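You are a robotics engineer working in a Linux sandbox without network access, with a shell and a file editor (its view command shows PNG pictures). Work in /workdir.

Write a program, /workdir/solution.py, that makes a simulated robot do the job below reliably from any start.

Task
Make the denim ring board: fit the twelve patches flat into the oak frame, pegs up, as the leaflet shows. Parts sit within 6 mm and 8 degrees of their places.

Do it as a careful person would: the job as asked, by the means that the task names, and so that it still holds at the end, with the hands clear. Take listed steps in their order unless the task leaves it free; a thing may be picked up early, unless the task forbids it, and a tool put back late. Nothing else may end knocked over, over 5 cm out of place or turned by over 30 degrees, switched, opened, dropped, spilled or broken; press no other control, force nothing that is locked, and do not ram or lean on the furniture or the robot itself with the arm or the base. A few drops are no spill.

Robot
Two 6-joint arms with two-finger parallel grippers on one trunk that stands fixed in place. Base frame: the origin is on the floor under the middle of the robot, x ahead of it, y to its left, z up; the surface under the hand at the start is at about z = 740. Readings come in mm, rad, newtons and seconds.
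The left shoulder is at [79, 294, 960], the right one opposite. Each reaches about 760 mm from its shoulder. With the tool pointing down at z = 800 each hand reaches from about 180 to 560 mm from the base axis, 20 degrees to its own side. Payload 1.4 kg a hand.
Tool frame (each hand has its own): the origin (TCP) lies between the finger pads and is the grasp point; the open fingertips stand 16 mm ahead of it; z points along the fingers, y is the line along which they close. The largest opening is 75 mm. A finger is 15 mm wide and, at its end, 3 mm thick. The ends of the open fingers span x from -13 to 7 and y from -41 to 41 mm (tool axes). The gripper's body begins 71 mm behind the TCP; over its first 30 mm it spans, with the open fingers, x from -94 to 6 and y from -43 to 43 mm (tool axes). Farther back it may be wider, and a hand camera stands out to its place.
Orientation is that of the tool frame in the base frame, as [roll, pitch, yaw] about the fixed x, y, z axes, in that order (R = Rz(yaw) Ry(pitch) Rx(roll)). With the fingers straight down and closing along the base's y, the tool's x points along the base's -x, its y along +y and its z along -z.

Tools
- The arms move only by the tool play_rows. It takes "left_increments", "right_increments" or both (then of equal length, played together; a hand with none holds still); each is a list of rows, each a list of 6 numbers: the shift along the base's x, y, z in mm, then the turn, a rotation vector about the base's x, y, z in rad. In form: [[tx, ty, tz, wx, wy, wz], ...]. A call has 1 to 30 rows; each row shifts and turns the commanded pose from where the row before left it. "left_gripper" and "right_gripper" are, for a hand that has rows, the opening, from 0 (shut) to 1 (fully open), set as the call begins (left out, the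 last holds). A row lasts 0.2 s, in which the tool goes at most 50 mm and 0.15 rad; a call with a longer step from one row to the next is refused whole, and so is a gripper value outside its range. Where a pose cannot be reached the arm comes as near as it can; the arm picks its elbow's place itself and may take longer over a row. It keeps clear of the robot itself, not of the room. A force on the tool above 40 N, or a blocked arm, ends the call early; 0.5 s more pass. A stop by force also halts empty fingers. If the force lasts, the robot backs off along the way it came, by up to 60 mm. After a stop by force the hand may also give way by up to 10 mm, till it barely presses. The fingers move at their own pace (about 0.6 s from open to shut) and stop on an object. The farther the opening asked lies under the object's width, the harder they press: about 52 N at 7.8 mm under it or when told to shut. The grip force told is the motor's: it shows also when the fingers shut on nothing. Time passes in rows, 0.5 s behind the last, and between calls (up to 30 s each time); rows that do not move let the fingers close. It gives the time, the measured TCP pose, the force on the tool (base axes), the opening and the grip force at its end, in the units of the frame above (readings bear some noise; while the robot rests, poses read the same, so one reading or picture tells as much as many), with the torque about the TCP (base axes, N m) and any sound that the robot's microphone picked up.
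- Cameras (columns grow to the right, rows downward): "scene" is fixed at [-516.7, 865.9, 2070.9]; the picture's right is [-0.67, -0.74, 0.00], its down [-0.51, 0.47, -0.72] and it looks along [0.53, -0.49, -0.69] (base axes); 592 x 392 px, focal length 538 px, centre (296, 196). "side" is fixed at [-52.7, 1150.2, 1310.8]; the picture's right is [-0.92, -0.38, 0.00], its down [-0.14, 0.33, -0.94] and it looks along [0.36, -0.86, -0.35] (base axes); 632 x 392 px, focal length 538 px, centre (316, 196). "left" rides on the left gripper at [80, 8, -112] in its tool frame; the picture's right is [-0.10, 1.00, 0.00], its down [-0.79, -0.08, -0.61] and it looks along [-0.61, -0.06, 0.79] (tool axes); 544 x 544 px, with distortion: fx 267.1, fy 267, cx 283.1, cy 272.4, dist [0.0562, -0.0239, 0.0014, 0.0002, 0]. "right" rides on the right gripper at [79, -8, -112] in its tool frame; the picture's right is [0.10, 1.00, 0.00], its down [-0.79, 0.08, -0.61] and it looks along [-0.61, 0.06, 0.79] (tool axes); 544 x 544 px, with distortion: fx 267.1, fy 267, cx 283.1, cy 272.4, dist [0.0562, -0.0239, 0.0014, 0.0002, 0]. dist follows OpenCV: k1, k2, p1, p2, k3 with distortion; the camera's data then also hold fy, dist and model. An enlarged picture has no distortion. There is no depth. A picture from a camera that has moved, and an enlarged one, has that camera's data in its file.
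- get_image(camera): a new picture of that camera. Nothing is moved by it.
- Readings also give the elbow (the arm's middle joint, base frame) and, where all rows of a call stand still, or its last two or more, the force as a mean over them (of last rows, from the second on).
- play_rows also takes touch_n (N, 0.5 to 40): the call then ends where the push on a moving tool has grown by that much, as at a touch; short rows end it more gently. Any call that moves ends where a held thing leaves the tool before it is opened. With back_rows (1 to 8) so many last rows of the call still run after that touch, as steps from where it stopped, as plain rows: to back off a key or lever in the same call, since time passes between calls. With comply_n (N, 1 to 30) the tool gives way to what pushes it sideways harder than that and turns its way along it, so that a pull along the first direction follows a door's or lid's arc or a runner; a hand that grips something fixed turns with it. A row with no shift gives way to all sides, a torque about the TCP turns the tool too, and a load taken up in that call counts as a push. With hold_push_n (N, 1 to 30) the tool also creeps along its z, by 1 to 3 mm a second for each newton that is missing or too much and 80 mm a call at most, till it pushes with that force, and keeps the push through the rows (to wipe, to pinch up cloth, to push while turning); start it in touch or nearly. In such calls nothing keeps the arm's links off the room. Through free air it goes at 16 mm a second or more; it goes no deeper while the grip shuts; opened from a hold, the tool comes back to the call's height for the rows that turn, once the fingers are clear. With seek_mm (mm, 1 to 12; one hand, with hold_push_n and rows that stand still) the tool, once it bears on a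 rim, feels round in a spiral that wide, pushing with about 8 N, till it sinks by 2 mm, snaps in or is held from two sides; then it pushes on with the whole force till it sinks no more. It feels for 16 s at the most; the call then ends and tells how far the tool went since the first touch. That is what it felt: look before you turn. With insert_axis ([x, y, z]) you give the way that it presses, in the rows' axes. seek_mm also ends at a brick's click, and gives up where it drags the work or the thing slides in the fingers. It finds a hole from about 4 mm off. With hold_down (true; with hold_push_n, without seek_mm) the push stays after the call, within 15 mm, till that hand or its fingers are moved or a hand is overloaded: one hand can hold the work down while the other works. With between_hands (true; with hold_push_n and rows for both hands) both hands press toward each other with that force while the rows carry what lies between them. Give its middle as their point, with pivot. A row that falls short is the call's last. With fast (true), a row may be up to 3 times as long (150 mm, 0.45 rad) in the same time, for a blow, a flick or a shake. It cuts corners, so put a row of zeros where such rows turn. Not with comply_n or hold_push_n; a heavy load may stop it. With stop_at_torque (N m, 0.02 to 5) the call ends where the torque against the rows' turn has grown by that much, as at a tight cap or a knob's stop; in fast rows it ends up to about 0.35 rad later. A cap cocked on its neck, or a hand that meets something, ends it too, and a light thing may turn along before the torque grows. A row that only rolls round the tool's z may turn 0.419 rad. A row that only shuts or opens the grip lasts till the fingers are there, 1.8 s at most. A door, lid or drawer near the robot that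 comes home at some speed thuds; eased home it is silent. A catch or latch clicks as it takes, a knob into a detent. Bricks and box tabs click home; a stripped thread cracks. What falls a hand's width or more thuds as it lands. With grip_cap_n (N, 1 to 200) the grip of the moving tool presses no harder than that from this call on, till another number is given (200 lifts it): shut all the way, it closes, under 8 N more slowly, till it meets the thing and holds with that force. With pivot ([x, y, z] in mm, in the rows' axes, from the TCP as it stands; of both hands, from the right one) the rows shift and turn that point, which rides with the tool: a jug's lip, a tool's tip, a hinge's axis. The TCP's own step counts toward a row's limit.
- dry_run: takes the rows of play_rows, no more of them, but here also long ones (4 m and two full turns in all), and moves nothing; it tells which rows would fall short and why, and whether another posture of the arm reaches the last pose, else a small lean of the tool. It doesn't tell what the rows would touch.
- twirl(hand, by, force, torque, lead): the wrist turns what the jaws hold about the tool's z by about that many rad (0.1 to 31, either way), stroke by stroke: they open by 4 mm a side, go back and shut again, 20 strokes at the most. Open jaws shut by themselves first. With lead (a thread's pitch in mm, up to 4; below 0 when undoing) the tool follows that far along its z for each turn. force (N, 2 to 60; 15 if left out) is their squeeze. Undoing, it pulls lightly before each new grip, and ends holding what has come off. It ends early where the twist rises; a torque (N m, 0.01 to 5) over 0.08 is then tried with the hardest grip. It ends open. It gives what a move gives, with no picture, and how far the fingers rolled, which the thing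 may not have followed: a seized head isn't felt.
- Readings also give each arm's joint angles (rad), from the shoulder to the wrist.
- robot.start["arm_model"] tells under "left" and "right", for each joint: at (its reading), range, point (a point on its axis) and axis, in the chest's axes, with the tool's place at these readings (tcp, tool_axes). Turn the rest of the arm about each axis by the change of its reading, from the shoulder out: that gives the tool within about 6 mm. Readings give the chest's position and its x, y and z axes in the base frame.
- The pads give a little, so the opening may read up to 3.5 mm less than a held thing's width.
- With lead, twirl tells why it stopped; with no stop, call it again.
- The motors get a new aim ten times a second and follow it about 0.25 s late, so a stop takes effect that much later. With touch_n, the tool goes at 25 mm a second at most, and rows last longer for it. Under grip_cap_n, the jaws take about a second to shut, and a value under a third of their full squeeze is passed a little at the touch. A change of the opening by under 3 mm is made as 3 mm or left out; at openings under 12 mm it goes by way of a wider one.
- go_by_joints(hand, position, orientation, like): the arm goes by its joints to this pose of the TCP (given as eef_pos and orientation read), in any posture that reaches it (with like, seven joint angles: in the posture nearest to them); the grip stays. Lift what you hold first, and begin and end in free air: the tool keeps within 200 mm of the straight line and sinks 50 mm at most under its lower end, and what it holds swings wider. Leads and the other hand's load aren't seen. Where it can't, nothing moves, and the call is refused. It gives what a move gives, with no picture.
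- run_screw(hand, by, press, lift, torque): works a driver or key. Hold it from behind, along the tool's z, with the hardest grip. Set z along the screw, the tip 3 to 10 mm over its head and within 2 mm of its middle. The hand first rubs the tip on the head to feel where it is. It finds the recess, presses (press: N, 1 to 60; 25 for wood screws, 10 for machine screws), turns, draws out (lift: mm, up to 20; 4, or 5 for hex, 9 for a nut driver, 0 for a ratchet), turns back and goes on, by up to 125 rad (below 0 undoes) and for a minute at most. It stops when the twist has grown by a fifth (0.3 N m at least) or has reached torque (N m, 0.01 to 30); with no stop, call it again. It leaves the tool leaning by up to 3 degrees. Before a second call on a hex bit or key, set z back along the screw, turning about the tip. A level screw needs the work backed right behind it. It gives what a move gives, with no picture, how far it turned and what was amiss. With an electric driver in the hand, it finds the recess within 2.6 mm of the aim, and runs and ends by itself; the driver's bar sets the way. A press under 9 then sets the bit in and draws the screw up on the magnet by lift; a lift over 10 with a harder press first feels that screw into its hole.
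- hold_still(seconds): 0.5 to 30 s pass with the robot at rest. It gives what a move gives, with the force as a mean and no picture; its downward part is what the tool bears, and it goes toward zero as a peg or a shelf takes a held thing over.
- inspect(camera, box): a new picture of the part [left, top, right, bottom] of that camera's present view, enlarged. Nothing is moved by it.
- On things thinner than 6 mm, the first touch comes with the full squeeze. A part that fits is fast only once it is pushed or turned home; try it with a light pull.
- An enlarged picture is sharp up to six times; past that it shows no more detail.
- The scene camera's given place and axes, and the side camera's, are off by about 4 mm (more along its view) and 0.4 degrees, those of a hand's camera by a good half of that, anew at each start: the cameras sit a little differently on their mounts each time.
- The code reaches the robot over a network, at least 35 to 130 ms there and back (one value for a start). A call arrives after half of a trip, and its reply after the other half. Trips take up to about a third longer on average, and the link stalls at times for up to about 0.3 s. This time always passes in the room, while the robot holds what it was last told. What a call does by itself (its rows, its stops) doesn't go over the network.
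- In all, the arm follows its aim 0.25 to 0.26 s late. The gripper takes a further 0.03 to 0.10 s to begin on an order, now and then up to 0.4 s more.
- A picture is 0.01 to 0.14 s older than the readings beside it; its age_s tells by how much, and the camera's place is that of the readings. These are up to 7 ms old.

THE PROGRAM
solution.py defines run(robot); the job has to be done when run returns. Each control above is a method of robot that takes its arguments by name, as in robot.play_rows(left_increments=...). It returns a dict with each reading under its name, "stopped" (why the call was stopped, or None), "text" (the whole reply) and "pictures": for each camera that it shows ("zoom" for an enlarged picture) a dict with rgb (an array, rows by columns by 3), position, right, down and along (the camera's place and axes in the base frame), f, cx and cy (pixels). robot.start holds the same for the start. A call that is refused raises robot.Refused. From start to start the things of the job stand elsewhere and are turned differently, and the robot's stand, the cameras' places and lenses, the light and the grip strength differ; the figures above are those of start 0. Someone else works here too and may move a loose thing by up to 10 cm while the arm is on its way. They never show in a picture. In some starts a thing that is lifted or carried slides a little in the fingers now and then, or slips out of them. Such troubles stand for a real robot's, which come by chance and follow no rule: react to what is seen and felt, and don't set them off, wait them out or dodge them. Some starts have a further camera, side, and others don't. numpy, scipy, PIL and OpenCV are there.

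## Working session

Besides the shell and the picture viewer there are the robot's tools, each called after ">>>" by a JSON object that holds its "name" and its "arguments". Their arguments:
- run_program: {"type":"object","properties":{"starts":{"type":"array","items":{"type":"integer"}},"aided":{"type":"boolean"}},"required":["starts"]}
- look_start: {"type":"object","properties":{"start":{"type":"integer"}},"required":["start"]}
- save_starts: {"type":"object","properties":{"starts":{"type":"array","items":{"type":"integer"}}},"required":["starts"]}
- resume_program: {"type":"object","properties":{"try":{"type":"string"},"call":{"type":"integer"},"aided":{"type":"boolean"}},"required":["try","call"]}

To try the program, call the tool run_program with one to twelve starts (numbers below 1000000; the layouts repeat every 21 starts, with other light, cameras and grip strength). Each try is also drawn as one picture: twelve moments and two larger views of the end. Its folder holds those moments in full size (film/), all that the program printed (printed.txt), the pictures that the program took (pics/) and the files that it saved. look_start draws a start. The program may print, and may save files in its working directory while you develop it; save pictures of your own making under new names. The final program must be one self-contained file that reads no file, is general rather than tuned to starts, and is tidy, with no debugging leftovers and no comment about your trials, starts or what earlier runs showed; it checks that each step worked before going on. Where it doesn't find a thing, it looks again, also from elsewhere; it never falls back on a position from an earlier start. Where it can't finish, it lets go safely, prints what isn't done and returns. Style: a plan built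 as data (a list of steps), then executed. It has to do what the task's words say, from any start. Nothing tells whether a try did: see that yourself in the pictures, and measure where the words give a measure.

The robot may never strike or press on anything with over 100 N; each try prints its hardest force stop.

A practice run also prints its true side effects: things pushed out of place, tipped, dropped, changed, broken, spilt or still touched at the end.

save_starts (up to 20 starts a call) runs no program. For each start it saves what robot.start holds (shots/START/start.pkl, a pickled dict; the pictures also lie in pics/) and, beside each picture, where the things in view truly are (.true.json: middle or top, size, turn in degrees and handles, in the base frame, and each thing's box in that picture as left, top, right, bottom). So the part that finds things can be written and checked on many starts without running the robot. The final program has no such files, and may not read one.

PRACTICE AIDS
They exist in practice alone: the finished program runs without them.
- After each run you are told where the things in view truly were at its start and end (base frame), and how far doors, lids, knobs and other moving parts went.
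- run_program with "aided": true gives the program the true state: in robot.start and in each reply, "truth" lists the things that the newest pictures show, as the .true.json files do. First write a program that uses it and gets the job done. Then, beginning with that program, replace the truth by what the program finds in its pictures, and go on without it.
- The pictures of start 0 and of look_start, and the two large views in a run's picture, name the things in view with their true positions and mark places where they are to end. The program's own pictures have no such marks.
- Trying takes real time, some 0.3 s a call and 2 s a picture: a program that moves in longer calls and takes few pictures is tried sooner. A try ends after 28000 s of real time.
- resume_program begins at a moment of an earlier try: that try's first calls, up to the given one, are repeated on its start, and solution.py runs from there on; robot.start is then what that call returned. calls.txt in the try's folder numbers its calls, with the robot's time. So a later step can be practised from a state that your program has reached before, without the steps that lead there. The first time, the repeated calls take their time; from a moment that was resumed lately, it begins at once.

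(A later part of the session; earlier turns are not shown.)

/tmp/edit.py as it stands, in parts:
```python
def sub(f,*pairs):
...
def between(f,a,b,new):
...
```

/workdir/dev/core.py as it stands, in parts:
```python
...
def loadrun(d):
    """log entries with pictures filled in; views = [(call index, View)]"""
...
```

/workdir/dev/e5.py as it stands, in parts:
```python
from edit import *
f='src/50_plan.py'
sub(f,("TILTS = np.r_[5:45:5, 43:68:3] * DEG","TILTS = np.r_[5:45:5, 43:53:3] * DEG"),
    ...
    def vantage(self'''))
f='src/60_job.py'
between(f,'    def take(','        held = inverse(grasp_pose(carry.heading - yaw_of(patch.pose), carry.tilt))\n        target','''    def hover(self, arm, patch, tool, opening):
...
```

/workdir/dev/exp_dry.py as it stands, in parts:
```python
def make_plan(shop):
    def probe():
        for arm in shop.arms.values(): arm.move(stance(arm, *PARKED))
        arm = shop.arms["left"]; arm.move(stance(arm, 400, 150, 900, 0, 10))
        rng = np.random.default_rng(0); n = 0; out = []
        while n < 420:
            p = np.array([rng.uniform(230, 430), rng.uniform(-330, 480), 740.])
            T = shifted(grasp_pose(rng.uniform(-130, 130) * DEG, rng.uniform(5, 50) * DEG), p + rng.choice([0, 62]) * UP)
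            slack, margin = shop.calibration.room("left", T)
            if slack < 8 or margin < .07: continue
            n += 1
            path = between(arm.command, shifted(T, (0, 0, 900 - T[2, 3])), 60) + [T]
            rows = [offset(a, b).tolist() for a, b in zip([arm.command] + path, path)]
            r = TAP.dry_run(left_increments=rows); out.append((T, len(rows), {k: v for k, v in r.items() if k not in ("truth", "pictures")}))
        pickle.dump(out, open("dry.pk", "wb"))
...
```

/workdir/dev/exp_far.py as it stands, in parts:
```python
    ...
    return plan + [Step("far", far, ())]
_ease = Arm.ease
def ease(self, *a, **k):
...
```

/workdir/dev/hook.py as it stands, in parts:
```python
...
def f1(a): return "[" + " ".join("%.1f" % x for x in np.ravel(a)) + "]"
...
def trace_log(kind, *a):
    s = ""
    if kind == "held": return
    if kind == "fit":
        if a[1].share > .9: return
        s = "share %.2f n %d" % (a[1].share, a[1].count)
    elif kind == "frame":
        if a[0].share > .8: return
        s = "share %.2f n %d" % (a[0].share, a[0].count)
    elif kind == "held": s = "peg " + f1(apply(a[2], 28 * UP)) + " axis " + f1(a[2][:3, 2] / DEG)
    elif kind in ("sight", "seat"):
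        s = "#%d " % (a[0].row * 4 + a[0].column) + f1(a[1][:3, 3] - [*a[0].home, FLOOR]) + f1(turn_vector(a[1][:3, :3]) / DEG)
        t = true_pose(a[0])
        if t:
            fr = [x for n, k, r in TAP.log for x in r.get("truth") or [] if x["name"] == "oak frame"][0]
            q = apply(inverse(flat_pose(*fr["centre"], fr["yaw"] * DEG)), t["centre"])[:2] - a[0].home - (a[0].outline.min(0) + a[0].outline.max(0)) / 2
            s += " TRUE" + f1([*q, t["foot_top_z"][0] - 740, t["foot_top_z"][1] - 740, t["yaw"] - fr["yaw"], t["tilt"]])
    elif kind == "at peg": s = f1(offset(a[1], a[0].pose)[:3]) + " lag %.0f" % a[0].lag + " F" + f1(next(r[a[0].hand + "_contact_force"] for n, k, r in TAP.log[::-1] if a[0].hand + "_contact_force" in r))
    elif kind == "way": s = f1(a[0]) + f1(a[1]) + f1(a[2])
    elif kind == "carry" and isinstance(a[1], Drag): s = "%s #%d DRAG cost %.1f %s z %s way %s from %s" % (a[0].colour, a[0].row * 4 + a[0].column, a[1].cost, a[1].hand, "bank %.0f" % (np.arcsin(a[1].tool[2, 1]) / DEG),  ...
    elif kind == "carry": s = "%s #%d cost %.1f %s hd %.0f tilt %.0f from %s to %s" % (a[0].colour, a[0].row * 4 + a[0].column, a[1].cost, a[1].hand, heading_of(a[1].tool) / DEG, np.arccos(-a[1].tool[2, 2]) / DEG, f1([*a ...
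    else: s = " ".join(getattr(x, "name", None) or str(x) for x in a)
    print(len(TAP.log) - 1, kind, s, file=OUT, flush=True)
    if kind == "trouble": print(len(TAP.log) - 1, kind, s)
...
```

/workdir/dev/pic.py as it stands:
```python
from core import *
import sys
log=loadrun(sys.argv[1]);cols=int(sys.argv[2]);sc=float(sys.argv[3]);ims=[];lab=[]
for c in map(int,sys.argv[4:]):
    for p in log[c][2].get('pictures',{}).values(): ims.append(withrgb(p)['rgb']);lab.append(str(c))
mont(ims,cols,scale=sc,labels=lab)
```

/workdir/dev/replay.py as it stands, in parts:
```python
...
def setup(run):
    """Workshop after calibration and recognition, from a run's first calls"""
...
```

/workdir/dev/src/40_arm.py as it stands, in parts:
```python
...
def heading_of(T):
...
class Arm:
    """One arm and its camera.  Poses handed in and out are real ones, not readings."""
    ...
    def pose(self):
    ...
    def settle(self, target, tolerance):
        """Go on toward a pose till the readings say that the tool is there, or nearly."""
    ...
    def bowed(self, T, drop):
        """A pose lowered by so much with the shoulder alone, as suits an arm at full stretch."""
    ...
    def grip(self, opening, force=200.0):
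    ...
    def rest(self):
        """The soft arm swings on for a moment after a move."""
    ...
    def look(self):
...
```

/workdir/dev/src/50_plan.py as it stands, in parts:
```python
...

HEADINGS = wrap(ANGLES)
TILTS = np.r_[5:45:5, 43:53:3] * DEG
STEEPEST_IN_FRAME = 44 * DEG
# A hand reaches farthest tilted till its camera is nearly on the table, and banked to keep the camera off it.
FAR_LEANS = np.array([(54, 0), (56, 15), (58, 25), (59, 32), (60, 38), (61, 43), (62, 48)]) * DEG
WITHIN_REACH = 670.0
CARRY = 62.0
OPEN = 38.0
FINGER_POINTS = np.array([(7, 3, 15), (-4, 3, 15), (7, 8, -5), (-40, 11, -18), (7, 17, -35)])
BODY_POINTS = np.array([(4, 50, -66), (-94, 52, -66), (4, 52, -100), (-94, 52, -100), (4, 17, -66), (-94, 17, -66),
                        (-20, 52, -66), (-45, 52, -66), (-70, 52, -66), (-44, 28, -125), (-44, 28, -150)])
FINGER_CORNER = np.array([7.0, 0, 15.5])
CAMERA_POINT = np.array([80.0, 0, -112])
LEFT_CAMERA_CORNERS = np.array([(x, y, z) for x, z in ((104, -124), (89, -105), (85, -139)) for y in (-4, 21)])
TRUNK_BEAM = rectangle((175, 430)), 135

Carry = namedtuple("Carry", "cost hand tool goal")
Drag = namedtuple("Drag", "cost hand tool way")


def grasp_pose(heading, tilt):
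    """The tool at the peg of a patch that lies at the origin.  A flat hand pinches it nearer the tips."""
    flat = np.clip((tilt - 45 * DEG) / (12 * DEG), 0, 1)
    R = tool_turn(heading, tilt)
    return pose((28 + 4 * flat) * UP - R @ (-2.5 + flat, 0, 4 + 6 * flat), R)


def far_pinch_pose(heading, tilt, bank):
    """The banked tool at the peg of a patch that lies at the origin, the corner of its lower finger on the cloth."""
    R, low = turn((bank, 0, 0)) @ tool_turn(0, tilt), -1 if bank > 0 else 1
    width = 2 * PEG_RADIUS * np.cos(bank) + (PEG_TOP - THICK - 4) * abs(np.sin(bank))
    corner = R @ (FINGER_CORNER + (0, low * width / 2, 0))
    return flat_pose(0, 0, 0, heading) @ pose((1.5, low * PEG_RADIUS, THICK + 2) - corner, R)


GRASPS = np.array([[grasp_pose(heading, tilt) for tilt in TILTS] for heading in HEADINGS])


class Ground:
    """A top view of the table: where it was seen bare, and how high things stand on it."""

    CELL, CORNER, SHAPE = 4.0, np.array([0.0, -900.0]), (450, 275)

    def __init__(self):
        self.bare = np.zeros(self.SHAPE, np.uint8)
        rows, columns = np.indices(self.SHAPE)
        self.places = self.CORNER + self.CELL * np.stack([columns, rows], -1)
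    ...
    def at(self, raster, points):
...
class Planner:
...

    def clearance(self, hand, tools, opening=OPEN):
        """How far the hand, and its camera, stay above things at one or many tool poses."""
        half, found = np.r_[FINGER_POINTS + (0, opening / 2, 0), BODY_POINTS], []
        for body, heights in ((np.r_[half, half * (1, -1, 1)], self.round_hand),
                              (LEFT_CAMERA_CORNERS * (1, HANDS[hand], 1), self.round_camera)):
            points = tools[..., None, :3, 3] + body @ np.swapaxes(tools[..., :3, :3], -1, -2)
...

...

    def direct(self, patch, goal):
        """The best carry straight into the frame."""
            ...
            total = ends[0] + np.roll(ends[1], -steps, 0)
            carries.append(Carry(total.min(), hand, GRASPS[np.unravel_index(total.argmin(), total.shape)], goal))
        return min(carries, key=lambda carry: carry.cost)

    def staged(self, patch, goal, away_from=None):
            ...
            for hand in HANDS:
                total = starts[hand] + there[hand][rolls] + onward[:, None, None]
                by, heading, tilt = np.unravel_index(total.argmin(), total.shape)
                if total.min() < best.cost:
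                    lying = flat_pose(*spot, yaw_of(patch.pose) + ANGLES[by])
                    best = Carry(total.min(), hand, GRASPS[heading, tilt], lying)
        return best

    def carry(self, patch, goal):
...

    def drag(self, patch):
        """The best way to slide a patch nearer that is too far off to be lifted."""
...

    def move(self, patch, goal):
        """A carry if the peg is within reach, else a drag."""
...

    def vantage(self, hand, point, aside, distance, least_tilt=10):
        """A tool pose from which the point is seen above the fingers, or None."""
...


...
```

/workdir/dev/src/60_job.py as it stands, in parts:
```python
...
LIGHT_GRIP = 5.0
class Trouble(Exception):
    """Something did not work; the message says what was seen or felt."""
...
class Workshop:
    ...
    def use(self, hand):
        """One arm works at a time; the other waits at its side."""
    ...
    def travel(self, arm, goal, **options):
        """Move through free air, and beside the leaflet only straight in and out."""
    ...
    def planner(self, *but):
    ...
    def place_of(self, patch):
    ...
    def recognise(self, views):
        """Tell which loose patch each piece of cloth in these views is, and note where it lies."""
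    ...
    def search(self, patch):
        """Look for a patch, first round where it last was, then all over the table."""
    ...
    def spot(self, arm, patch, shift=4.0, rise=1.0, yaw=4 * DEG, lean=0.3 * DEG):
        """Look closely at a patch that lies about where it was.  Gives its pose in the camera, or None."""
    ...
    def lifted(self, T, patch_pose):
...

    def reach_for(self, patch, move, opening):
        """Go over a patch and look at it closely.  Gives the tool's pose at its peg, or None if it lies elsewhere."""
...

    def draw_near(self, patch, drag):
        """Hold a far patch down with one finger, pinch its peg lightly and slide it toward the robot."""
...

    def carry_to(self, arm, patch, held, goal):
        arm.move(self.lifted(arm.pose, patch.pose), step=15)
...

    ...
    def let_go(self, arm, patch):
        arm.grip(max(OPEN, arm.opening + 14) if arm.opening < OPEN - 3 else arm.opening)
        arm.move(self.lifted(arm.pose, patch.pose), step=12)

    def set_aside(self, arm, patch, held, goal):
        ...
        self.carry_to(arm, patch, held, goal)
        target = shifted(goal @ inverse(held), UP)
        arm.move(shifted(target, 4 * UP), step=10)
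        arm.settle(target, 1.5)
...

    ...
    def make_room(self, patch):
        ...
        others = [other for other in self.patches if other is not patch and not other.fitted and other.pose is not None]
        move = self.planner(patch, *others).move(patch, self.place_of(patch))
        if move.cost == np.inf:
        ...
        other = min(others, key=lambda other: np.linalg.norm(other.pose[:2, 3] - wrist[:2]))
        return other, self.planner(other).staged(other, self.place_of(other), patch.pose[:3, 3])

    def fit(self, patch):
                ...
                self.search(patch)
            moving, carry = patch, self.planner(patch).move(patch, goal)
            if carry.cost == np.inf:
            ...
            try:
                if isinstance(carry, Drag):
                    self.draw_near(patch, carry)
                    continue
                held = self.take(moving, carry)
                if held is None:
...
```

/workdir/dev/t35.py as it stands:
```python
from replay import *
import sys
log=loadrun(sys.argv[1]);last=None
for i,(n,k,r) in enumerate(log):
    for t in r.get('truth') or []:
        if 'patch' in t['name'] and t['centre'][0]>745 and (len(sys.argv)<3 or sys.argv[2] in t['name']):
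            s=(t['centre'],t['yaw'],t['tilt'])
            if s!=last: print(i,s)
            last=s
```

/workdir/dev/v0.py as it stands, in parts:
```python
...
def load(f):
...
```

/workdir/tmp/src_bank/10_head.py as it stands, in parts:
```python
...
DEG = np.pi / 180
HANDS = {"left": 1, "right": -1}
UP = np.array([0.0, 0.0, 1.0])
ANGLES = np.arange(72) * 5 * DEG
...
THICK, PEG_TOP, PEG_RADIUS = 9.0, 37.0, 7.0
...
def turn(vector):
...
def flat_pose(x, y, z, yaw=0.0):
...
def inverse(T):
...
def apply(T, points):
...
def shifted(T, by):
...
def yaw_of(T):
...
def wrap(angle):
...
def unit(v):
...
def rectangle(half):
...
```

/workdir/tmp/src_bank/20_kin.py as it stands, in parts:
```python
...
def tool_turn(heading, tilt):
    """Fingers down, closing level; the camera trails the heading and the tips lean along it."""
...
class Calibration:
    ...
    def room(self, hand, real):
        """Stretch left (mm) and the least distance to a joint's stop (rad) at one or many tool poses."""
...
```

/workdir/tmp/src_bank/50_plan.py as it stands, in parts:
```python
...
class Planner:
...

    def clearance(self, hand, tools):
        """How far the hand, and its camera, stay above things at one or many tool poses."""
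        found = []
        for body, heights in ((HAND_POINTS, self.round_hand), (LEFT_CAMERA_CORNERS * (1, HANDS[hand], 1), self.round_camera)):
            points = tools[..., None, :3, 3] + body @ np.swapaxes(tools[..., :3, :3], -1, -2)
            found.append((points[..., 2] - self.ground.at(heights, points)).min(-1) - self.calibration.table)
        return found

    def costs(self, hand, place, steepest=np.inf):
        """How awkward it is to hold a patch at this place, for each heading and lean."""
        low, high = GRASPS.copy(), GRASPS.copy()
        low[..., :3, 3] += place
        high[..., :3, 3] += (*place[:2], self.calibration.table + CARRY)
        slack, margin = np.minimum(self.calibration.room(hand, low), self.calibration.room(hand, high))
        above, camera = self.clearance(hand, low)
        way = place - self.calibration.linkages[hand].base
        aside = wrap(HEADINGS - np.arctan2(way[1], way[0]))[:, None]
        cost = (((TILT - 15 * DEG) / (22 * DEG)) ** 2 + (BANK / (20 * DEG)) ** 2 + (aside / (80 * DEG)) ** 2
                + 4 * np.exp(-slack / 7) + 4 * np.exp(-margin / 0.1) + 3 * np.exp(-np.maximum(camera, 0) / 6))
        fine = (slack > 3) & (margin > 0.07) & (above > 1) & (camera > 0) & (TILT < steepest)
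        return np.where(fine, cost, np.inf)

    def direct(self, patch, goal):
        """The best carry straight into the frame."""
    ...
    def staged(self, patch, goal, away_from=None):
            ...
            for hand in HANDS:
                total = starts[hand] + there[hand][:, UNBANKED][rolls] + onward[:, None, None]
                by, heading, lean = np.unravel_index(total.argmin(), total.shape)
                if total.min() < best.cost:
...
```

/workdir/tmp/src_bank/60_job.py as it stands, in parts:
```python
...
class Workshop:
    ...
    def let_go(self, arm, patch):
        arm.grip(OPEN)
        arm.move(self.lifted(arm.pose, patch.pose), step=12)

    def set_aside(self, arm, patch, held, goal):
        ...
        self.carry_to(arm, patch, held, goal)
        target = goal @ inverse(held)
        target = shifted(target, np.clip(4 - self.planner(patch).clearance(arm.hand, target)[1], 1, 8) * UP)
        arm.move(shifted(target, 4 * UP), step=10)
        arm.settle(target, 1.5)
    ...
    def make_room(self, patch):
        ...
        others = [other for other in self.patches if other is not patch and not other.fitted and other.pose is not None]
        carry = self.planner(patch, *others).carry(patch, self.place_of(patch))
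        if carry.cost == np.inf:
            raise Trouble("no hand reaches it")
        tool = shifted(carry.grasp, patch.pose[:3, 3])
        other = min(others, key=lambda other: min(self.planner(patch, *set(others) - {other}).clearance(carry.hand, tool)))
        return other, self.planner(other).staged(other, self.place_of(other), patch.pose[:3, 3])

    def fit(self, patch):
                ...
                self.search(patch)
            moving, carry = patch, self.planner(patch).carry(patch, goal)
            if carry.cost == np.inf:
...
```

View /workdir/tmp/m.png

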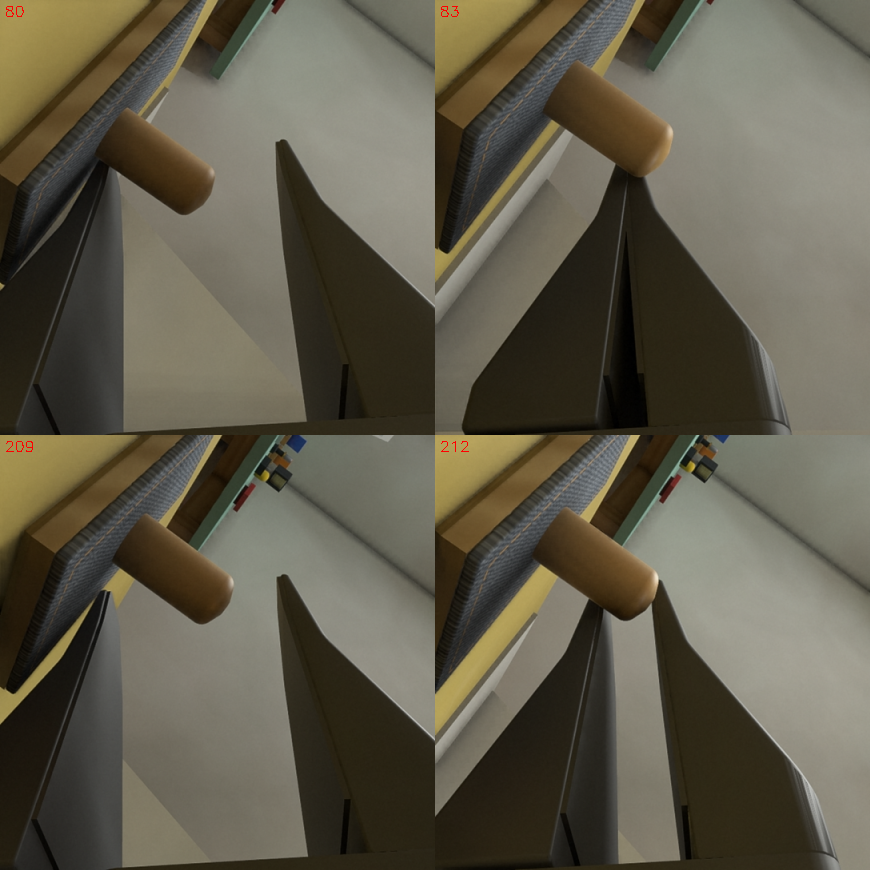

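```bash
cd /workdir/dev; cp -r src ../tmp/src_drag; python3 - <<'E'
from edit import *
between('src/50_plan.py','HEADINGS = wrap','class Ground:','''HEADINGS = wrap(ANGLES)
# A hand that tilts reaches farther.  Once its camera is down to the table, banking it adds some more.
TILTS = [*range(5, 45, 5), 43, 46, 49, 52, 56, 59]
BANKED = [(58, 16), (59, 24), (60, 30), (61, 35), (61, 39), (62, 43), (63, 47)]
TILT, BANK = np.array([(tilt, 0) for tilt in TILTS] + BANKED).T * DEG
UNBANKED = np.minimum(np.arange(len(TILT)), len(TILTS) - 1)
STEEPEST_IN_FRAME = 44 * DEG
CARRY = 62.0
OPEN, NARROW = 38.0, 32.0
FINGER_CORNER = np.array([7.0, 0, 15.5])
FINGER_POINTS = np.array([(7, 3, 15), (-4, 3, 15), (7, 8, -5), (-40, 11, -18), (7, 17, -35)]) + (0, OPEN / 2, 0)
BODY_POINTS = np.array([(4, 50, -66), (-94, 52, -66), (4, 52, -100), (-94, 52, -100), (4, 17, -66), (-94, 17, -66),
                        (-20, 52, -66), (-45, 52, -66), (-70, 52, -66), (-44, 28, -125), (-44, 28, -150)])
HAND_POINTS = np.concatenate([points * (1, side, 1) for points in (FINGER_POINTS, BODY_POINTS) for side in (1, -1)])
CAMERA_POINT = np.array([80.0, 0, -112])
LEFT_CAMERA_CORNERS = np.array([(x, y, z) for x, z in ((104, -124), (89, -105), (85, -139)) for y in (-4, 21)])
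TRUNK_BEAM = rectangle((175, 430)), 135

Carry = namedtuple("Carry", "cost hand grasp goal")


def grasp_pose(heading, tilt, bank):
    """The tool at the peg of a patch that lies at the origin.

    A flat hand pinches the peg nearer the tips; a banked one has its lower finger on the cloth beside the peg.
    """
    R, side = turn((bank, 0, 0)) @ tool_turn(0, tilt), np.sign(bank)
    flat = np.clip((tilt - 45 * DEG) / (12 * DEG), 0, 1)
    on_patch, on_tool = (0, 0, 28 + 4 * flat), (-2.5 + flat, 0, 4 + 6 * flat)
    if bank:
        on_patch, on_tool = (0.5, -side * (PEG_RADIUS + 3), THICK + 2), FINGER_CORNER - (0, side * NARROW / 2, 0)
    return flat_pose(0, 0, 0, heading) @ pose(on_patch - R @ on_tool, R)


GRASPS = {hand: np.array([[grasp_pose(heading, *lean) for lean in zip(TILT, side * BANK)] for heading in HEADINGS])
          for hand, side in HANDS.items()}


def pinched(held):
    """How a patch comes to sit in the tool's axes as the fingers shut: its peg midway and flat between them."""
    axis, pinch = held[:3, 2], 27 * UP
    R = turn(unit(np.cross(axis, axis * (1, 0, 1))) * abs(np.arcsin(axis[1]))) @ held[:3, :3]
    return pose(apply(held, pinch) * (1, 0, 1) - R @ pinch, R)


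''')
between('src/50_plan.py','    def clearance(self','    def direct(','''    def clearance(self, hand, tools):
        """How far the hand, and its camera, stay above things at one or many tool poses."""
        found = []
        for body, heights in ((HAND_POINTS, self.round_hand), (LEFT_CAMERA_CORNERS * (1, HANDS[hand], 1), self.round_camera)):
            points = tools[..., None, :3, 3] + body @ np.swapaxes(tools[..., :3, :3], -1, -2)
            found.append((points[..., 2] - self.ground.at(heights, points)).min(-1) - self.calibration.table)
        return found

    def costs(self, hand, place, steepest=np.inf):
        """How awkward it is to hold a patch at this place, for each heading and lean."""
        low, high = GRASPS[hand].copy(), GRASPS[hand].copy()
        low[..., :3, 3] += place
        high[..., :3, 3] += (*place[:2], self.calibration.table + CARRY)
        slack, margin = np.minimum(self.calibration.room(hand, low), self.calibration.room(hand, high))
        above, camera = self.clearance(hand, low)
        way = place - self.calibration.linkages[hand].base
        aside = wrap(HEADINGS - np.arctan2(way[1], way[0]))[:, None]
        cost = (((TILT - 15 * DEG) / (22 * DEG)) ** 2 + (BANK / (25 * DEG)) ** 4 + (aside / (80 * DEG)) ** 2
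                + 4 * np.exp(-slack / 7) + 4 * np.exp(-margin / 0.1) + 3 * np.exp(-np.maximum(camera, 0) / 6))
        fine = (slack > np.where(BANK, 1.5, 5)) & (margin > 0.07) & (above > 1) & (camera > 0) & (TILT < steepest)
        return np.where(fine, cost, np.inf)

''')
between('src/50_plan.py','    def drag(self','    def vantage(','')
sub('src/50_plan.py',("GRASPS[np.unravel_index(total.argmin(), total.shape)]","GRASPS[hand][np.unravel_index(total.argmin(), total.shape)]"),
("there[hand][rolls] + onward","there[hand][:, UNBANKED][rolls] + onward"),("by, heading, tilt = np","by, heading, lean = np"),("GRASPS[heading, tilt]","GRASPS[hand][heading, lean]"))
between('src/60_job.py','    def reach_for(','    def carry_to(','''    def reach_for(self, patch, carry, opening):
        """Go over a patch and look at it closely.  Gives the tool's pose at its peg, or None if it lies elsewhere."""
        arm, planned = self.use(carry.hand), patch.pose
        if not self.travel(arm, self.lifted(shifted(carry.grasp, planned[:3, 3]), planned), opening=opening):
            raise Trouble("the arm was stopped on its way")
        seen = self.spot(arm, patch)
        if seen is None:
            if patch not in self.recognise([arm.look()]):
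                self.search(patch)
            return None
        patch.pose = self.calibration.camera(arm.sighting) @ seen
        if np.linalg.norm((patch.pose - planned)[:2, 3]) > 15 or abs(wrap(yaw_of(patch.pose) - yaw_of(planned))) > 12 * DEG:
            return None
        return patch.pose @ flat_pose(0, 0, 0, -yaw_of(patch.pose)) @ carry.grasp

    def take(self, patch, carry):
        """Grip a patch by its peg.  Gives its pose in the tool's axes, or None if it lies elsewhere."""
        banked = abs(carry.grasp[2, 1]) > 0.01
        target = self.reach_for(patch, carry, NARROW if banked else OPEN)
        if target is None:
            return None
        arm = self.working
        if banked:
            # The peg is pinched lightly and may swing flat between the fingers before they press.
            above = arm.bowed(target, -36)
            arm.move(shifted(above, 8 * UP), above, step=6)
            arm.settle(above, (1.2, 1.2, 6))
            trace_log("at peg", arm, above)
            arm.ease(arm.pose, arm.bowed(arm.pose, arm.pose[2, 3] - target[2, 3] + 14), step=4)
            trace_log("at peg", arm, target)
            arm.rest(); arm.robot.inspect(camera=arm.hand, box=[190, 170, 390, 370])
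            arm.grip(0, LIGHT_GRIP)
            trace_log("grip", arm.opening)
            held = inverse(arm.pose) @ patch.pose
            arm.rest(); arm.robot.inspect(camera=arm.hand, box=[190, 170, 390, 370])
            arm.move(above, step=4)
            trace_log("grip", arm.opening)
            arm.rest(); arm.robot.inspect(camera=arm.hand, box=[190, 170, 390, 370])
        elif arm.move(shifted(target, 30 * UP), shifted(target, 4 * UP), step=10) and arm.settle(target, 1.2):
            trace_log("at peg", arm, target)
            held = inverse(arm.pose) @ patch.pose
        else:
            raise Trouble("the fingers don't get to the peg")
        arm.grip(0)
        if banked: arm.rest(); arm.robot.inspect(camera=arm.hand, box=[190, 170, 390, 370])
        if not arm.holds:
            raise Trouble(f"the fingers missed the peg (opening {arm.opening:.0f} mm)")
        patch.pose = arm.pose @ pinched(held)
        return pinched(held)

''')
sub('src/60_job.py',("        arm.grip(max(OPEN, arm.opening + 14) if arm.opening < OPEN - 3 else arm.opening)\n","        arm.grip(OPEN)\n"),
("        target = shifted(goal @ inverse(held), UP)\n","        target = goal @ inverse(held)\n        target = shifted(target, np.clip(4 - self.planner(patch).clearance(arm.hand, target)[1], 1, 8) * UP)\n"),
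("self.planner(patch).move(patch, goal)","self.planner(patch).carry(patch, goal)"),
('''                if isinstance(carry, Drag):
                    self.draw_near(patch, carry)
                    continue
''',''))
between('src/60_job.py','        move = self.planner(patch, *others).move','        return other, self','''        carry = self.planner(patch, *others).carry(patch, self.place_of(patch))
        if carry.cost == np.inf:
            raise Trouble("no hand reaches it")
        tool = shifted(carry.grasp, patch.pose[:3, 3])
        other = min(others, key=lambda other: min(self.planner(patch, *set(others) - {other}).clearance(carry.hand, tool)))
''')
between('hook.py','    elif kind == "carry" and isinstance','    else: s = " ".join','''    elif kind == "carry": s = "%s #%d cost %.1f %s hd %.0f tilt %.0f bank %.0f from %s to %s" % (a[0].colour, a[0].row * 4 + a[0].column, a[1].cost, a[1].hand, heading_of(a[1].grasp) / DEG, np.arccos(-a[1].grasp[2, 2] / np.hypot(*a[1].grasp[:2, 1])) / DEG, np.arcsin(a[1].grasp[2, 1]) / DEG, f1([*a[0].pose[:3, 3], yaw_of(a[0].pose) / DEG]), "frame" if a[2] else f1(a[1].goal[:2, 3]))
''')
between('exp_far.py','_ease = Arm.ease',None,'')
E
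cat > t32.py <<'E'
from replay import *
import time,sys
for run in sys.argv[1:]:
    log,shop,r=setup(run)
    patch = max(shop.patches, key=lambda p: min(np.linalg.norm((p.pose[:3, 3] - a.linkage.base)[:2]) for a in shop.arms.values()))
    others=[p for p in shop.patches if p is not patch]
    for but in ([],others):
        t=time.time();c=shop.planner(patch,*but).carry(patch,shop.place_of(patch));print(run,patch.pose[:3,3],'%.1f'%c.cost,c.hand,'%.1fs'%(time.time()-t),end=' ')
        if c.cost<np.inf: print('bank %.0f'%(np.arcsin(c.grasp[2,1])/DEG),np.array(shop.calibration.room(c.hand,shifted(c.grasp,patch.pose[:3,3]))),np.array(shop.planner(patch,*but).clearance(c.hand,shifted(c.grasp,patch.pose[:3,3]))))
E
python3 t32.py 021_start2 021_start7 021_start28 019_start13 021_start15; ./build.sh hook.py exp_far.py
```

```text
021_start2 [ 795.29 -239.63  740.07] 17.0 right 0.5s bank -30 [4.84 0.52] [8.22 4.66]
021_start2 [ 795.29 -239.63  740.07] 15.1 right 1.3s bank -24 [4.07 0.52] [8.79 5.56]
021_start7 [800.12 187.62 739.88] 21.7 left 0.5s bank 39 [3.58 0.46] [7.41 5.18]
021_start7 [800.12 187.62 739.88] 21.4 left 1.3s bank 39 [3.58 0.46] [7.41 5.18]
021_start28 [800.55 186.86 739.92] 21.9 left 0.5s bank 39 [3.08 0.46] [7.41 5.18]
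021_start28 [800.55 186.86 739.92] 21.6 left 1.3s bank 39 [3.08 0.46] [7.41 5.18]
019_start13 [ 756.25 -492.14  740.09] 14.8 right 0.4s bank -16 [11.8   0.64] [9.6  6.29]
019_start13 [ 756.25 -492.14  740.09] 14.0 right 1.5s bank 0 [11.53  0.65] [22.14 10.58]
021_start15 [791.98 290.42 740.04] 12.9 left 0.7s bank 24 [13.95  0.63] [8.79 5.56]
021_start15 [791.98 290.42 740.04] 12.6 left 1.4s bank 24 [13.95  0.63] [8.79 5.56]
1602 ../solution.py
```

>>> {"name": "run_program", "arguments": {"starts": [7,28,2,23], "aided": true}}

```text
start 7: the program ran to its end; ended at 172 s after 151 calls; force stops 0; side effects: none; picture: runs/023_start7/film.png
truly, at the start (base frame, mm): dark denim patch middle [400.0, -314.0, 758.0], turned -11.0 degrees; pale denim patch middle [680.0, 154.0, 758.0], turned -66.0 degrees; grey denim patch middle [674.0, -283.0, 758.0], turned 86.0 degrees; cream denim patch middle [567.0, 143.0, 758.0], turned -85.0 degrees; grey denim patch middle [794.0, 193.0, 758.0], turned 100.0 degrees; cream denim patch middle [483.0, -434.0, 758.0], turned 53.0 degrees; dark denim patch middle [512.0, 298.0, 758.0], turned -69.0 degrees; pale denim patch middle [339.0, -147.0, 758.0], turned -139.0 degrees; pale denim patch middle [566.0, -614.0, 758.0], turned 57.0 degrees; dark denim patch middle [291.0, 0.0, 758.0], turned 50.0 degrees; cream denim patch middle [611.0, -413.0, 758.0], turned -77.0 degrees; grey denim patch middle [360.0, 311.0, 758.0], turned 39.0 degrees; oak frame middle [510.0, -120.0, 749.0], turned -90.0 degrees
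truly, at the end (base frame, mm): dark denim patch middle [400.0, -314.0, 758.0], turned -11.0 degrees; pale denim patch middle [680.0, 154.0, 759.0], turned -66.0 degrees; grey denim patch middle [674.0, -283.0, 758.0], turned 86.0 degrees; cream denim patch middle [567.0, 143.0, 758.0], turned -85.0 degrees; grey denim patch middle [718.0, 250.0, 750.0], turned -157.0 degrees; cream denim patch middle [483.0, -434.0, 758.0], turned 53.0 degrees; dark denim patch middle [512.0, 298.0, 758.0], turned -69.0 degrees; pale denim patch middle [339.0, -147.0, 758.0], turned -139.0 degrees; pale denim patch middle [566.0, -614.0, 758.0], turned 57.0 degrees; dark denim patch middle [291.0, 0.0, 758.0], turned 50.0 degrees; cream denim patch middle [611.0, -413.0, 758.0], turned -77.0 degrees; grey denim patch middle [360.0, 311.0, 758.0], turned 39.0 degrees; red square mop pad middle [480.0, 495.0, 753.0], turned -100.0 degrees; teal square mop pad middle [477.0, 570.0, 753.0], turned -82.0 degrees; red square mop pad middle [555.0, 492.0, 753.0], turned -76.0 degrees; teal square mop pad middle [553.0, 568.0, 753.0], turned -85.0 degrees
72 trouble grey patch 4 of row 2 the arm was stopped on its way
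92 trouble grey patch 4 of row 2 the patch slipped out of the fingers
150 trouble grey patch 4 of row 2 the grey patch 4 of row 2 is not to be seen
Could not far: the grey patch 4 of row 2 is not to be seen.
Not done: far
calls 151 cpu 6

start 28: the program ran to its end; ended at 150 s after 125 calls; force stops 0; side effects: none; picture: runs/023_start28/film.png
truly, at the start (base frame, mm): dark denim patch middle [400.0, -314.0, 758.0], turned -11.0 degrees; pale denim patch middle [680.0, 154.0, 758.0], turned -66.0 degrees; grey denim patch middle [674.0, -283.0, 758.0], turned 86.0 degrees; cream denim patch middle [567.0, 143.0, 758.0], turned -85.0 degrees; grey denim patch middle [794.0, 193.0, 758.0], turned 100.0 degrees; cream denim patch middle [483.0, -434.0, 758.0], turned 53.0 degrees; dark denim patch middle [512.0, 298.0, 758.0], turned -69.0 degrees; pale denim patch middle [339.0, -147.0, 758.0], turned -139.0 degrees; pale denim patch middle [566.0, -614.0, 758.0], turned 57.0 degrees; dark denim patch middle [291.0, 0.0, 758.0], turned 50.0 degrees; cream denim patch middle [611.0, -413.0, 758.0], turned -77.0 degrees; grey denim patch middle [360.0, 311.0, 758.0], turned 39.0 degrees; oak frame middle [510.0, -120.0, 749.0], turned -90.0 degrees
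truly, at the end (base frame, mm): dark denim patch middle [400.0, -314.0, 758.0], turned -11.0 degrees; pale denim patch middle [680.0, 154.0, 758.0], turned -66.0 degrees; grey denim patch middle [674.0, -283.0, 758.0], turned 86.0 degrees; cream denim patch middle [567.0, 143.0, 758.0], turned -85.0 degrees; grey denim patch middle [285.0, 146.0, 759.0], turned 32.0 degrees; cream denim patch middle [483.0, -434.0, 758.0], turned 53.0 degrees; dark denim patch middle [512.0, 298.0, 758.0], turned -69.0 degrees; pale denim patch middle [339.0, -147.0, 758.0], turned -139.0 degrees; pale denim patch middle [566.0, -614.0, 758.0], turned 57.0 degrees; dark denim patch middle [291.0, 0.0, 758.0], turned 50.0 degrees; cream denim patch middle [611.0, -413.0, 758.0], turned -77.0 degrees; grey denim patch middle [360.0, 311.0, 758.0], turned 39.0 degrees; red square mop pad middle [480.0, 495.0, 753.0], turned -100.0 degrees; red square mop pad middle [555.0, 492.0, 753.0], turned -76.0 degrees; red toe mop pad middle [514.0, 649.0, 753.0], turned -102.0 degrees
72 trouble grey patch 4 of row 2 the arm was stopped on its way
92 trouble grey patch 4 of row 2 the fingers missed the peg (opening 0 mm)
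All twelve patches lie flat at their places.
calls 125 cpu 6

start 2: the program ran to its end; ended at 129 s after 104 calls; force stops 0; side effects: none; picture: runs/023_start2/film.png
truly, at the start (base frame, mm): dark denim patch middle [412.0, -149.0, 758.0], turned 65.0 degrees; pale denim patch middle [574.0, 484.0, 758.0], turned -70.0 degrees; grey denim patch middle [639.0, -333.0, 758.0], turned -115.0 degrees; cream denim patch middle [364.0, 345.0, 758.0], turned 30.0 degrees; grey denim patch middle [678.0, 428.0, 758.0], turned -91.0 degrees; cream denim patch middle [297.0, -306.0, 758.0], turned -172.0 degrees; dark denim patch middle [570.0, 275.0, 758.0], turned -169.0 degrees; pale denim patch middle [294.0, 61.0, 758.0], turned 118.0 degrees; pale denim patch middle [798.0, -245.0, 758.0], turned 96.0 degrees; dark denim patch middle [553.0, 378.0, 758.0], turned 48.0 degrees; cream denim patch middle [634.0, -188.0, 758.0], turned -109.0 degrees; grey denim patch middle [382.0, 449.0, 758.0], turned -84.0 degrees; oak frame middle [510.0, 80.0, 749.0], turned -90.0 degrees
truly, at the end (base frame, mm): dark denim patch middle [412.0, -149.0, 758.0], turned 65.0 degrees; pale denim patch middle [574.0, 484.0, 758.0], turned -70.0 degrees; grey denim patch middle [639.0, -333.0, 758.0], turned -115.0 degrees; cream denim patch middle [364.0, 345.0, 758.0], turned 30.0 degrees; grey denim patch middle [678.0, 428.0, 758.0], turned -91.0 degrees; cream denim patch middle [297.0, -306.0, 758.0], turned -172.0 degrees; dark denim patch middle [570.0, 275.0, 758.0], turned -169.0 degrees; pale denim patch middle [294.0, 61.0, 758.0], turned 118.0 degrees; pale denim patch middle [322.0, -25.0, 759.0], turned 143.0 degrees; dark denim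 patch middle [553.0, 378.0, 758.0], turned 48.0 degrees; cream denim patch middle [634.0, -188.0, 758.0], turned -109.0 degrees; grey denim patch middle [382.0, 449.0, 758.0], turned -84.0 degrees
All twelve patches lie flat at their places.
calls 104 cpu 4

start 23: the program ran to its end; ended at 151 s after 119 calls; force stops 0; side effects: none; picture: runs/023_start23/film.png
truly, at the start (base frame, mm): dark denim patch middle [412.0, -149.0, 758.0], turned 65.0 degrees; pale denim patch middle [574.0, 484.0, 758.0], turned -70.0 degrees; grey denim patch middle [639.0, -333.0, 758.0], turned -115.0 degrees; cream denim patch middle [364.0, 345.0, 758.0], turned 30.0 degrees; grey denim patch middle [678.0, 428.0, 758.0], turned -91.0 degrees; cream denim patch middle [297.0, -306.0, 758.0], turned -172.0 degrees; dark denim patch middle [570.0, 275.0, 758.0], turned -169.0 degrees; pale denim patch middle [294.0, 61.0, 758.0], turned 118.0 degrees; pale denim patch middle [798.0, -245.0, 758.0], turned 96.0 degrees; dark denim patch middle [553.0, 378.0, 758.0], turned 48.0 degrees; cream denim patch middle [634.0, -188.0, 758.0], turned -109.0 degrees; grey denim patch middle [382.0, 449.0, 758.0], turned -84.0 degrees; oak frame middle [510.0, 80.0, 749.0], turned -90.0 degrees
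truly, at the end (base frame, mm): dark denim patch middle [412.0, -149.0, 758.0], turned 65.0 degrees; pale denim patch middle [574.0, 484.0, 758.0], turned -70.0 degrees; grey denim patch middle [639.0, -333.0, 758.0], turned -115.0 degrees; cream denim patch middle [364.0, 345.0, 758.0], turned 30.0 degrees; grey denim patch middle [678.0, 428.0, 758.0], turned -91.0 degrees; cream denim patch middle [297.0, -306.0, 758.0], turned -172.0 degrees; dark denim patch middle [570.0, 275.0, 758.0], turned -169.0 degrees; pale denim patch middle [294.0, 61.0, 758.0], turned 118.0 degrees; pale denim patch middle [318.0, -32.0, 759.0], turned 144.0 degrees; dark denim patch middle [553.0, 378.0, 758.0], turned 48.0 degrees; cream denim patch middle [634.0, -188.0, 758.0], turned -109.0 degrees; grey denim patch middle [382.0, 449.0, 758.0], turned -84.0 degrees; red square mop pad middle [480.0, 695.0, 753.0], turned -100.0 degrees
91 trouble pale patch 4 of row 1 the fingers missed the peg (opening 0 mm)
All twelve patches lie flat at their places.
calls 119 cpu 5
```

```bash
cd /workdir/dev; for s in 7 28 2 23; do echo == $s; grep -v "shift\|frame share" ../runs/023_start$s/trace.txt; python3 t35.py 023_start$s $( [ $((s%21)) = 2 ] && echo pale || echo grey); done
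```

```text
== 7
70 carry grey #7 cost 21.9 left hd -40 tilt 61 bank 39 from [800.8 187.1 739.9 100.0] to [280.0 140.0]
72 trouble grey patch 4 of row 2 the arm was stopped on its way
74 carry grey #7 cost 21.9 left hd -40 tilt 61 bank 39 from [800.8 187.1 739.9 100.0] to [280.0 140.0]
78 at peg [-0.2 0.7 1.3] lag 2 F[-6.7 1.7 1.6]
79 at peg [2.1 -1.9 0.4] lag 17 F[-10.9 1.6 4.6]
82 grip 16.3
85 grip 13.1
92 STOP stopped in row 8 (left hand): the held thing left the tool; the commanded pose is now the measured one
92 trouble grey patch 4 of row 2 the patch slipped out of the fingers
94 carry grey #7 cost 3.7 left hd 10 tilt 35 bank 0 from [651.0 201.5 789.6 98.4] to [360.0 100.0]
97 fit share 0.06 n 4
150 trouble grey patch 4 of row 2 the grey patch 4 of row 2 is not to be seen
0 ([794.0, 193.0, 758.0], 100.0, 0)
79 ([794.0, 193.0, 759.0], 100.0, 0)
82 ([796.0, 196.0, 766.0], 99.0, 21)
83 ([797.0, 196.0, 766.0], 99.0, 22)
85 ([794.0, 202.0, 783.0], 96.0, 46)
87 ([794.0, 201.0, 783.0], 96.0, 46)
88 ([795.0, 201.0, 786.0], 96.0, 46)
91 ([792.0, 202.0, 807.0], 96.0, 46)
== 28
70 carry grey #7 cost 21.6 left hd -40 tilt 61 bank 39 from [799.9 187.9 739.9 100.0] to [280.0 140.0]
72 trouble grey patch 4 of row 2 the arm was stopped on its way
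74 carry grey #7 cost 21.6 left hd -40 tilt 61 bank 39 from [799.9 187.9 739.9 100.0] to [280.0 140.0]
80 at peg [-0.2 0.9 -4.3] lag 5 F[-9.7 1.0 1.8]
81 at peg [3.7 -2.4 1.2] lag 12 F[-8.8 2.0 3.6]
84 grip 18.2
87 STOP stopped in row 8 (left hand): the held thing left the tool; the commanded pose is now the measured one
87 grip 0.0
92 trouble grey patch 4 of row 2 the fingers missed the peg (opening 0 mm)
94 carry grey #7 cost 20.5 left hd -40 tilt 61 bank 39 from [798.7 184.8 744.5 99.4] to [280.0 140.0]
97 carry grey #7 cost 18.4 left hd -35 tilt 61 bank 35 from [796.6 200.9 744.1 99.3] to [280.0 140.0]
103 at peg [0.8 -0.3 -0.3] lag 5 F[-1.5 -1.2 0.2]
104 at peg [3.4 -0.4 1.0] lag 20 F[8.5 -1.3 -1.6]
107 grip 15.7
111 grip 13.3
0 ([794.0, 193.0, 758.0], 100.0, 0)
81 ([797.0, 195.0, 759.0], 100.0, 0)
84 ([798.0, 198.0, 764.0], 97.0, 13)
87 ([792.0, 210.0, 759.0], 100.0, 0)
104 ([794.0, 211.0, 759.0], 100.0, 0)
107 ([796.0, 215.0, 767.0], 96.0, 23)
110 ([793.0, 220.0, 782.0], 94.0, 44)
111 ([796.0, 220.0, 800.0], 96.0, 43)
114 ([796.0, 220.0, 801.0], 96.0, 43)
117 ([798.0, 220.0, 825.0], 97.0, 43)
== 2
73 carry pale #3 cost 16.9 right hd 45 tilt 60 bank -30 from [794.8 -237.8 740.1 95.0] to [320.0 -20.0]
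82 at peg [1.6 0.4 6.2] lag 4 F[-4.6 -0.3 1.8]
83 at peg [0.7 -0.0 -0.9] lag 16 F[2.3 -0.6 0.8]
86 grip 13.2
89 grip 13.2
0 ([798.0, -245.0, 758.0], 96.0, 0)
83 ([798.0, -245.0, 759.0], 96.0, 0)
86 ([803.0, -250.0, 768.0], 88.0, 34)
89 ([804.0, -252.0, 787.0], 87.0, 34)
90 ([803.0, -252.0, 787.0], 87.0, 34)
92 ([805.0, -252.0, 792.0], 87.0, 34)
95 ([803.0, -252.0, 808.0], 87.0, 33)
== 23
73 carry pale #3 cost 17.2 right hd 45 tilt 60 bank -30 from [795.9 -237.8 740.0 95.0] to [320.0 -20.0]
79 at peg [-1.0 0.4 -8.8] lag 15 F[0.4 0.5 -0.6]
80 at peg [1.6 -0.1 3.3] lag 4 F[-7.9 -1.5 2.0]
83 grip 12.1
84 STOP stopped in row 1 (right hand): the held thing left the tool; the commanded pose is now the measured one
86 grip 0.0
91 trouble pale patch 4 of row 1 the fingers missed the peg (opening 0 mm)
93 carry pale #3 cost 17.9 right hd 45 tilt 61 bank -35 from [799.1 -242.5 741.2 95.8] to [320.0 -20.0]
98 at peg [-0.1 0.3 2.2] lag 5 F[-5.9 1.0 0.0]
99 at peg [0.8 -0.6 -1.7] lag 17 F[-12.9 -0.7 5.5]
102 grip 14.9
106 grip 13.1
0 ([798.0, -245.0, 758.0], 96.0, 0)
83 ([801.0, -251.0, 759.0], 93.0, 0)
84 ([803.0, -256.0, 759.0], 97.0, 0)
102 ([805.0, -258.0, 767.0], 94.0, 30)
105 ([802.0, -261.0, 783.0], 88.0, 38)
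106 ([812.0, -261.0, 804.0], 86.0, 39)
109 ([812.0, -261.0, 805.0], 86.0, 39)
112 ([813.0, -261.0, 817.0], 86.0, 39)
```

```bash
cd /workdir/dev; python3 - <<'E'
from core import *
log=loadrun('023_start7')
for i in (71,72,75,92):
    n,k,r=log[i];print(i,n,len(k.get('left_increments',[])),np.sum(k.get('left_increments',[[0]*6]),0),r['left_eef_pos'],np.array(r['left_joint angles'])/DEG,'\n   ',r['text'][:330].replace('\n',' | '))
print([(t['centre'],t['tilt'],t['foot_top_z']) for n,k,r in log[95:] for t in r.get('truth') or [] if 'grey' in t['name'] and t['tilt']>3][-1:])
print([i for i,(n,k,r) in enumerate(log) if n=='inspect' and k['box']==[190,170,390,370]])
E
python3 pic.py 023_start7 2 0.7 81 84 87 90
```

```text
71 play_rows 15 [322.81 265.77 -47.86   0.12  -0.86  -0.21] [793.3, 183.3, 837.8] [  9.11  81.47   0.    30.88   1.2   78.61 -49.62] 
    t: 82.3 | left_eef_pos: [793.3, 183.3, 837.8] | left_orientation: [2.115, 0.712, 1.572] | left_contact_force: [-14.3, 2.1, 2.5] | left_ft_torque: [-0.01, -0.08, 0.04] | left_grip_width: 32.5 | left_gripper_force: 0.0 | left_joint angles: [0.159, 1.422, 0.0, 0.539, 0.021, 1.372, -0.866] | left_elbow: [337.9, 256.1, 998.9] | right_eef_pos: [272.3, 
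72 play_rows 1 [ -4.2    4.92 -14.22   0.01   0.02   0.  ] [786.4, 191.9, 810.5] [  8.42  82.39   0.    33.12   0.8   78.32 -50.02] 
    t: 83.1 | left_eef_pos: [786.4, 191.9, 810.5] | left_orientation: [2.175, 0.702, 1.616] | left_contact_force: [7.9, -0.8, -1.6] | left_ft_torque: [-0.03, -0.04, -0.01] | left_grip_width: 32.5 | left_gripper_force: 0.2 | left_joint angles: [0.147, 1.438, 0.0, 0.578, 0.014, 1.367, -0.873] | left_elbow: [339.1, 258.9, 995.2] | right_eef_pos: [272.3,
75 play_rows 2 [  2.66  -3.36 -48.03  -0.    -0.02  -0.01] [789.3, 189.1, 830.6] [  8.59  80.21   0.    34.09   0.52  78.38 -50.02] 
    t: 87.2 | left_eef_pos: [789.3, 189.1, 830.6] | left_orientation: [2.142, 0.705, 1.591] | left_contact_force: [-3.4, 0.0, 1.5] | left_ft_torque: [0.03, 0.08, -0.02] | left_grip_width: 32.5 | left_gripper_force: 0.0 | left_joint angles: [0.15, 1.4, 0.0, 0.595, 0.009, 1.368, -0.873] | left_elbow: [336.9, 258.0, 1005.0] | right_eef_pos: [272.3, -427
92 play_rows 22 [-515.35  -37.07   16.59   -0.35    0.62   -0.84] [632.4, 183.4, 809.4] [ 12.2   48.87   0.   107.31 -42.4   80.9  -49.5 ] 
    t: 106.9 | left_eef_pos: [632.4, 183.4, 809.4] | left_orientation: [2.117, 0.698, 1.559] | left_contact_force: [0.1, 0.1, 0.0] | left_ft_torque: [0.0, 0.01, -0.03] | left_grip_width: 0.0 | left_gripper_force: 44.8 | left_joint angles: [0.213, 0.853, 0.0, 1.873, -0.74, 1.412, -0.864] | left_elbow: [274.1, 254.1, 1134.1] | right_eef_pos: [272.5, -4
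[([718.0, 250.0, 750.0], 122, [711.0, 789.0])]
[81, 84, 87, 90]
```

View /workdir/tmp/m.png

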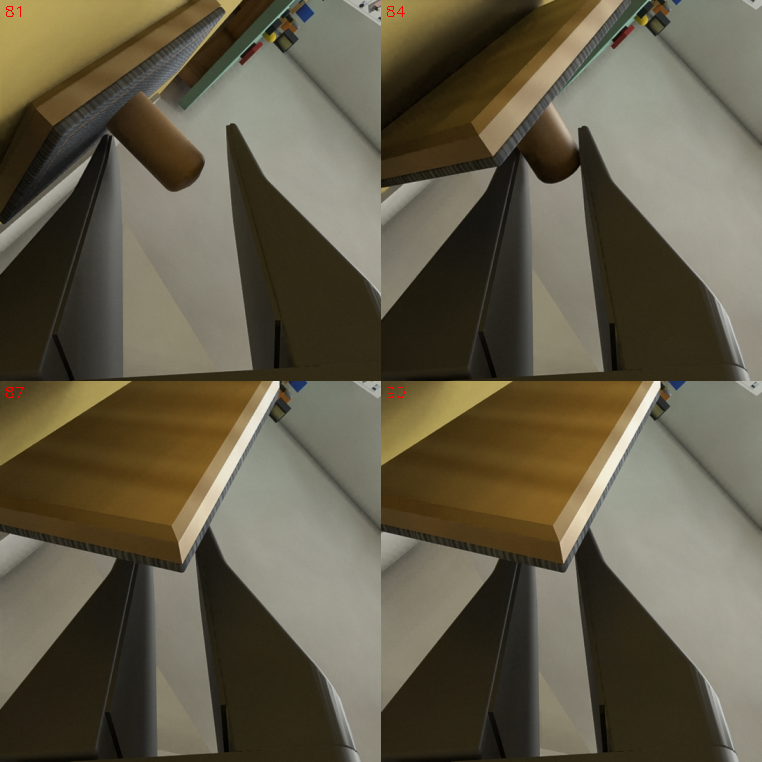

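```bash
cd /workdir/dev; python3 - <<'E'
import pickle,glob,re,collections
C=collections.Counter();ex={}
for f in sorted(glob.glob('/workdir/runs/*/log.pk')):
    log=pickle.load(open(f,'rb'))
    for i,(n,k,r) in enumerate(log):
        if n!='play_rows' or 'text' not in r: continue
        for l in r['text'].split('\n'):
            if re.match(r'(t|left_\w+( angles)?|right_\w+( angles)?|chest \w+):',l): continue
            key=re.sub(r'[-\d.]+','#',l)[:150];C[key]+=1;ex[key]=(f.split('/')[-2],i,l[:330])
for k,c in C.most_common(14): print(c,ex[k])
print(log[71][2].keys())
E
```

```text
2574 ('023_start7', 132, "left joints allow a turn about the tool's z of: [1.92, -2.269]")
2228 ('023_start7', 151, "right joints allow a turn about the tool's z of: [2.269, -1.92]")
1517 ('023_start7', 149, 'left_mean force: [-1.46, -0.64, -1.12]')
1517 ('023_start7', 149, 'right_mean force: [2.41, -0.66, 0.73]')
36 ('019_start2', 117, 'right hand out of reach, approached as far as the arm can: row 2 (row 2: the arm is stretched; short by 11.0 mm and 0.0 rad)')
34 ('019_start7', 131, "left hand out of reach, approached as far as the arm can: row 20 (row 20: the arm can't take that pose from this posture; short by 1.0 mm and 0.105 rad)")
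23 ('019_start7', 136, 'left hand out of reach, approached as far as the arm can: row 1 (row 1: the arm is stretched; short by 6.0 mm and 0.0 rad)')
17 ('015_start7', 136, 'stops so far: 1')
15 ('021_start2', 88, "right hand out of reach, approached as far as the arm can: row 1 (row 1: the arm can't take that pose from this posture; short by 0.0 mm and 0.052 rad)")
10 ('023_start7', 92, 'stopped in row 8 (left hand): the held thing left the tool; the commanded pose is now the measured one')
8 ('017_start2', 119, 'stops so far: 1, the hardest at 41 N')
2 ('015_start7', 121, 'left hand out of reach, approached as far as the arm can: row 1 (row 1: joint 3 at its end (1 is at the shoulder); short by 6.0 mm and 0.052 rad)')
2 ('023_start23', 84, 'stopped in row 1 (right hand): the held thing left the tool; the commanded pose is now the measured one')
1 ('010_start9', 151, "left hand out of reach, approached as far as the arm can: row 7 (row 7: the arm would meet the robot's body; short by 9.0 mm and 0.0 rad)")
dict_keys(['stopped', 'text', 't', 'left_eef_pos', 'left_orientation', 'left_contact_force', 'left_ft_torque', 'left_grip_width', 'left_gripper_force', 'left_joint angles', 'left_elbow', 'right_eef_pos', 'right_orientation', 'right_contact_force', 'right_ft_torque', 'right_grip_width', 'right_gripper_force', 'right_joint angles', 'right_elbow', "left joints allow a turn about the tool's z of", 'chest position', 'chest axes', 'truth', 'pictures'])
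```

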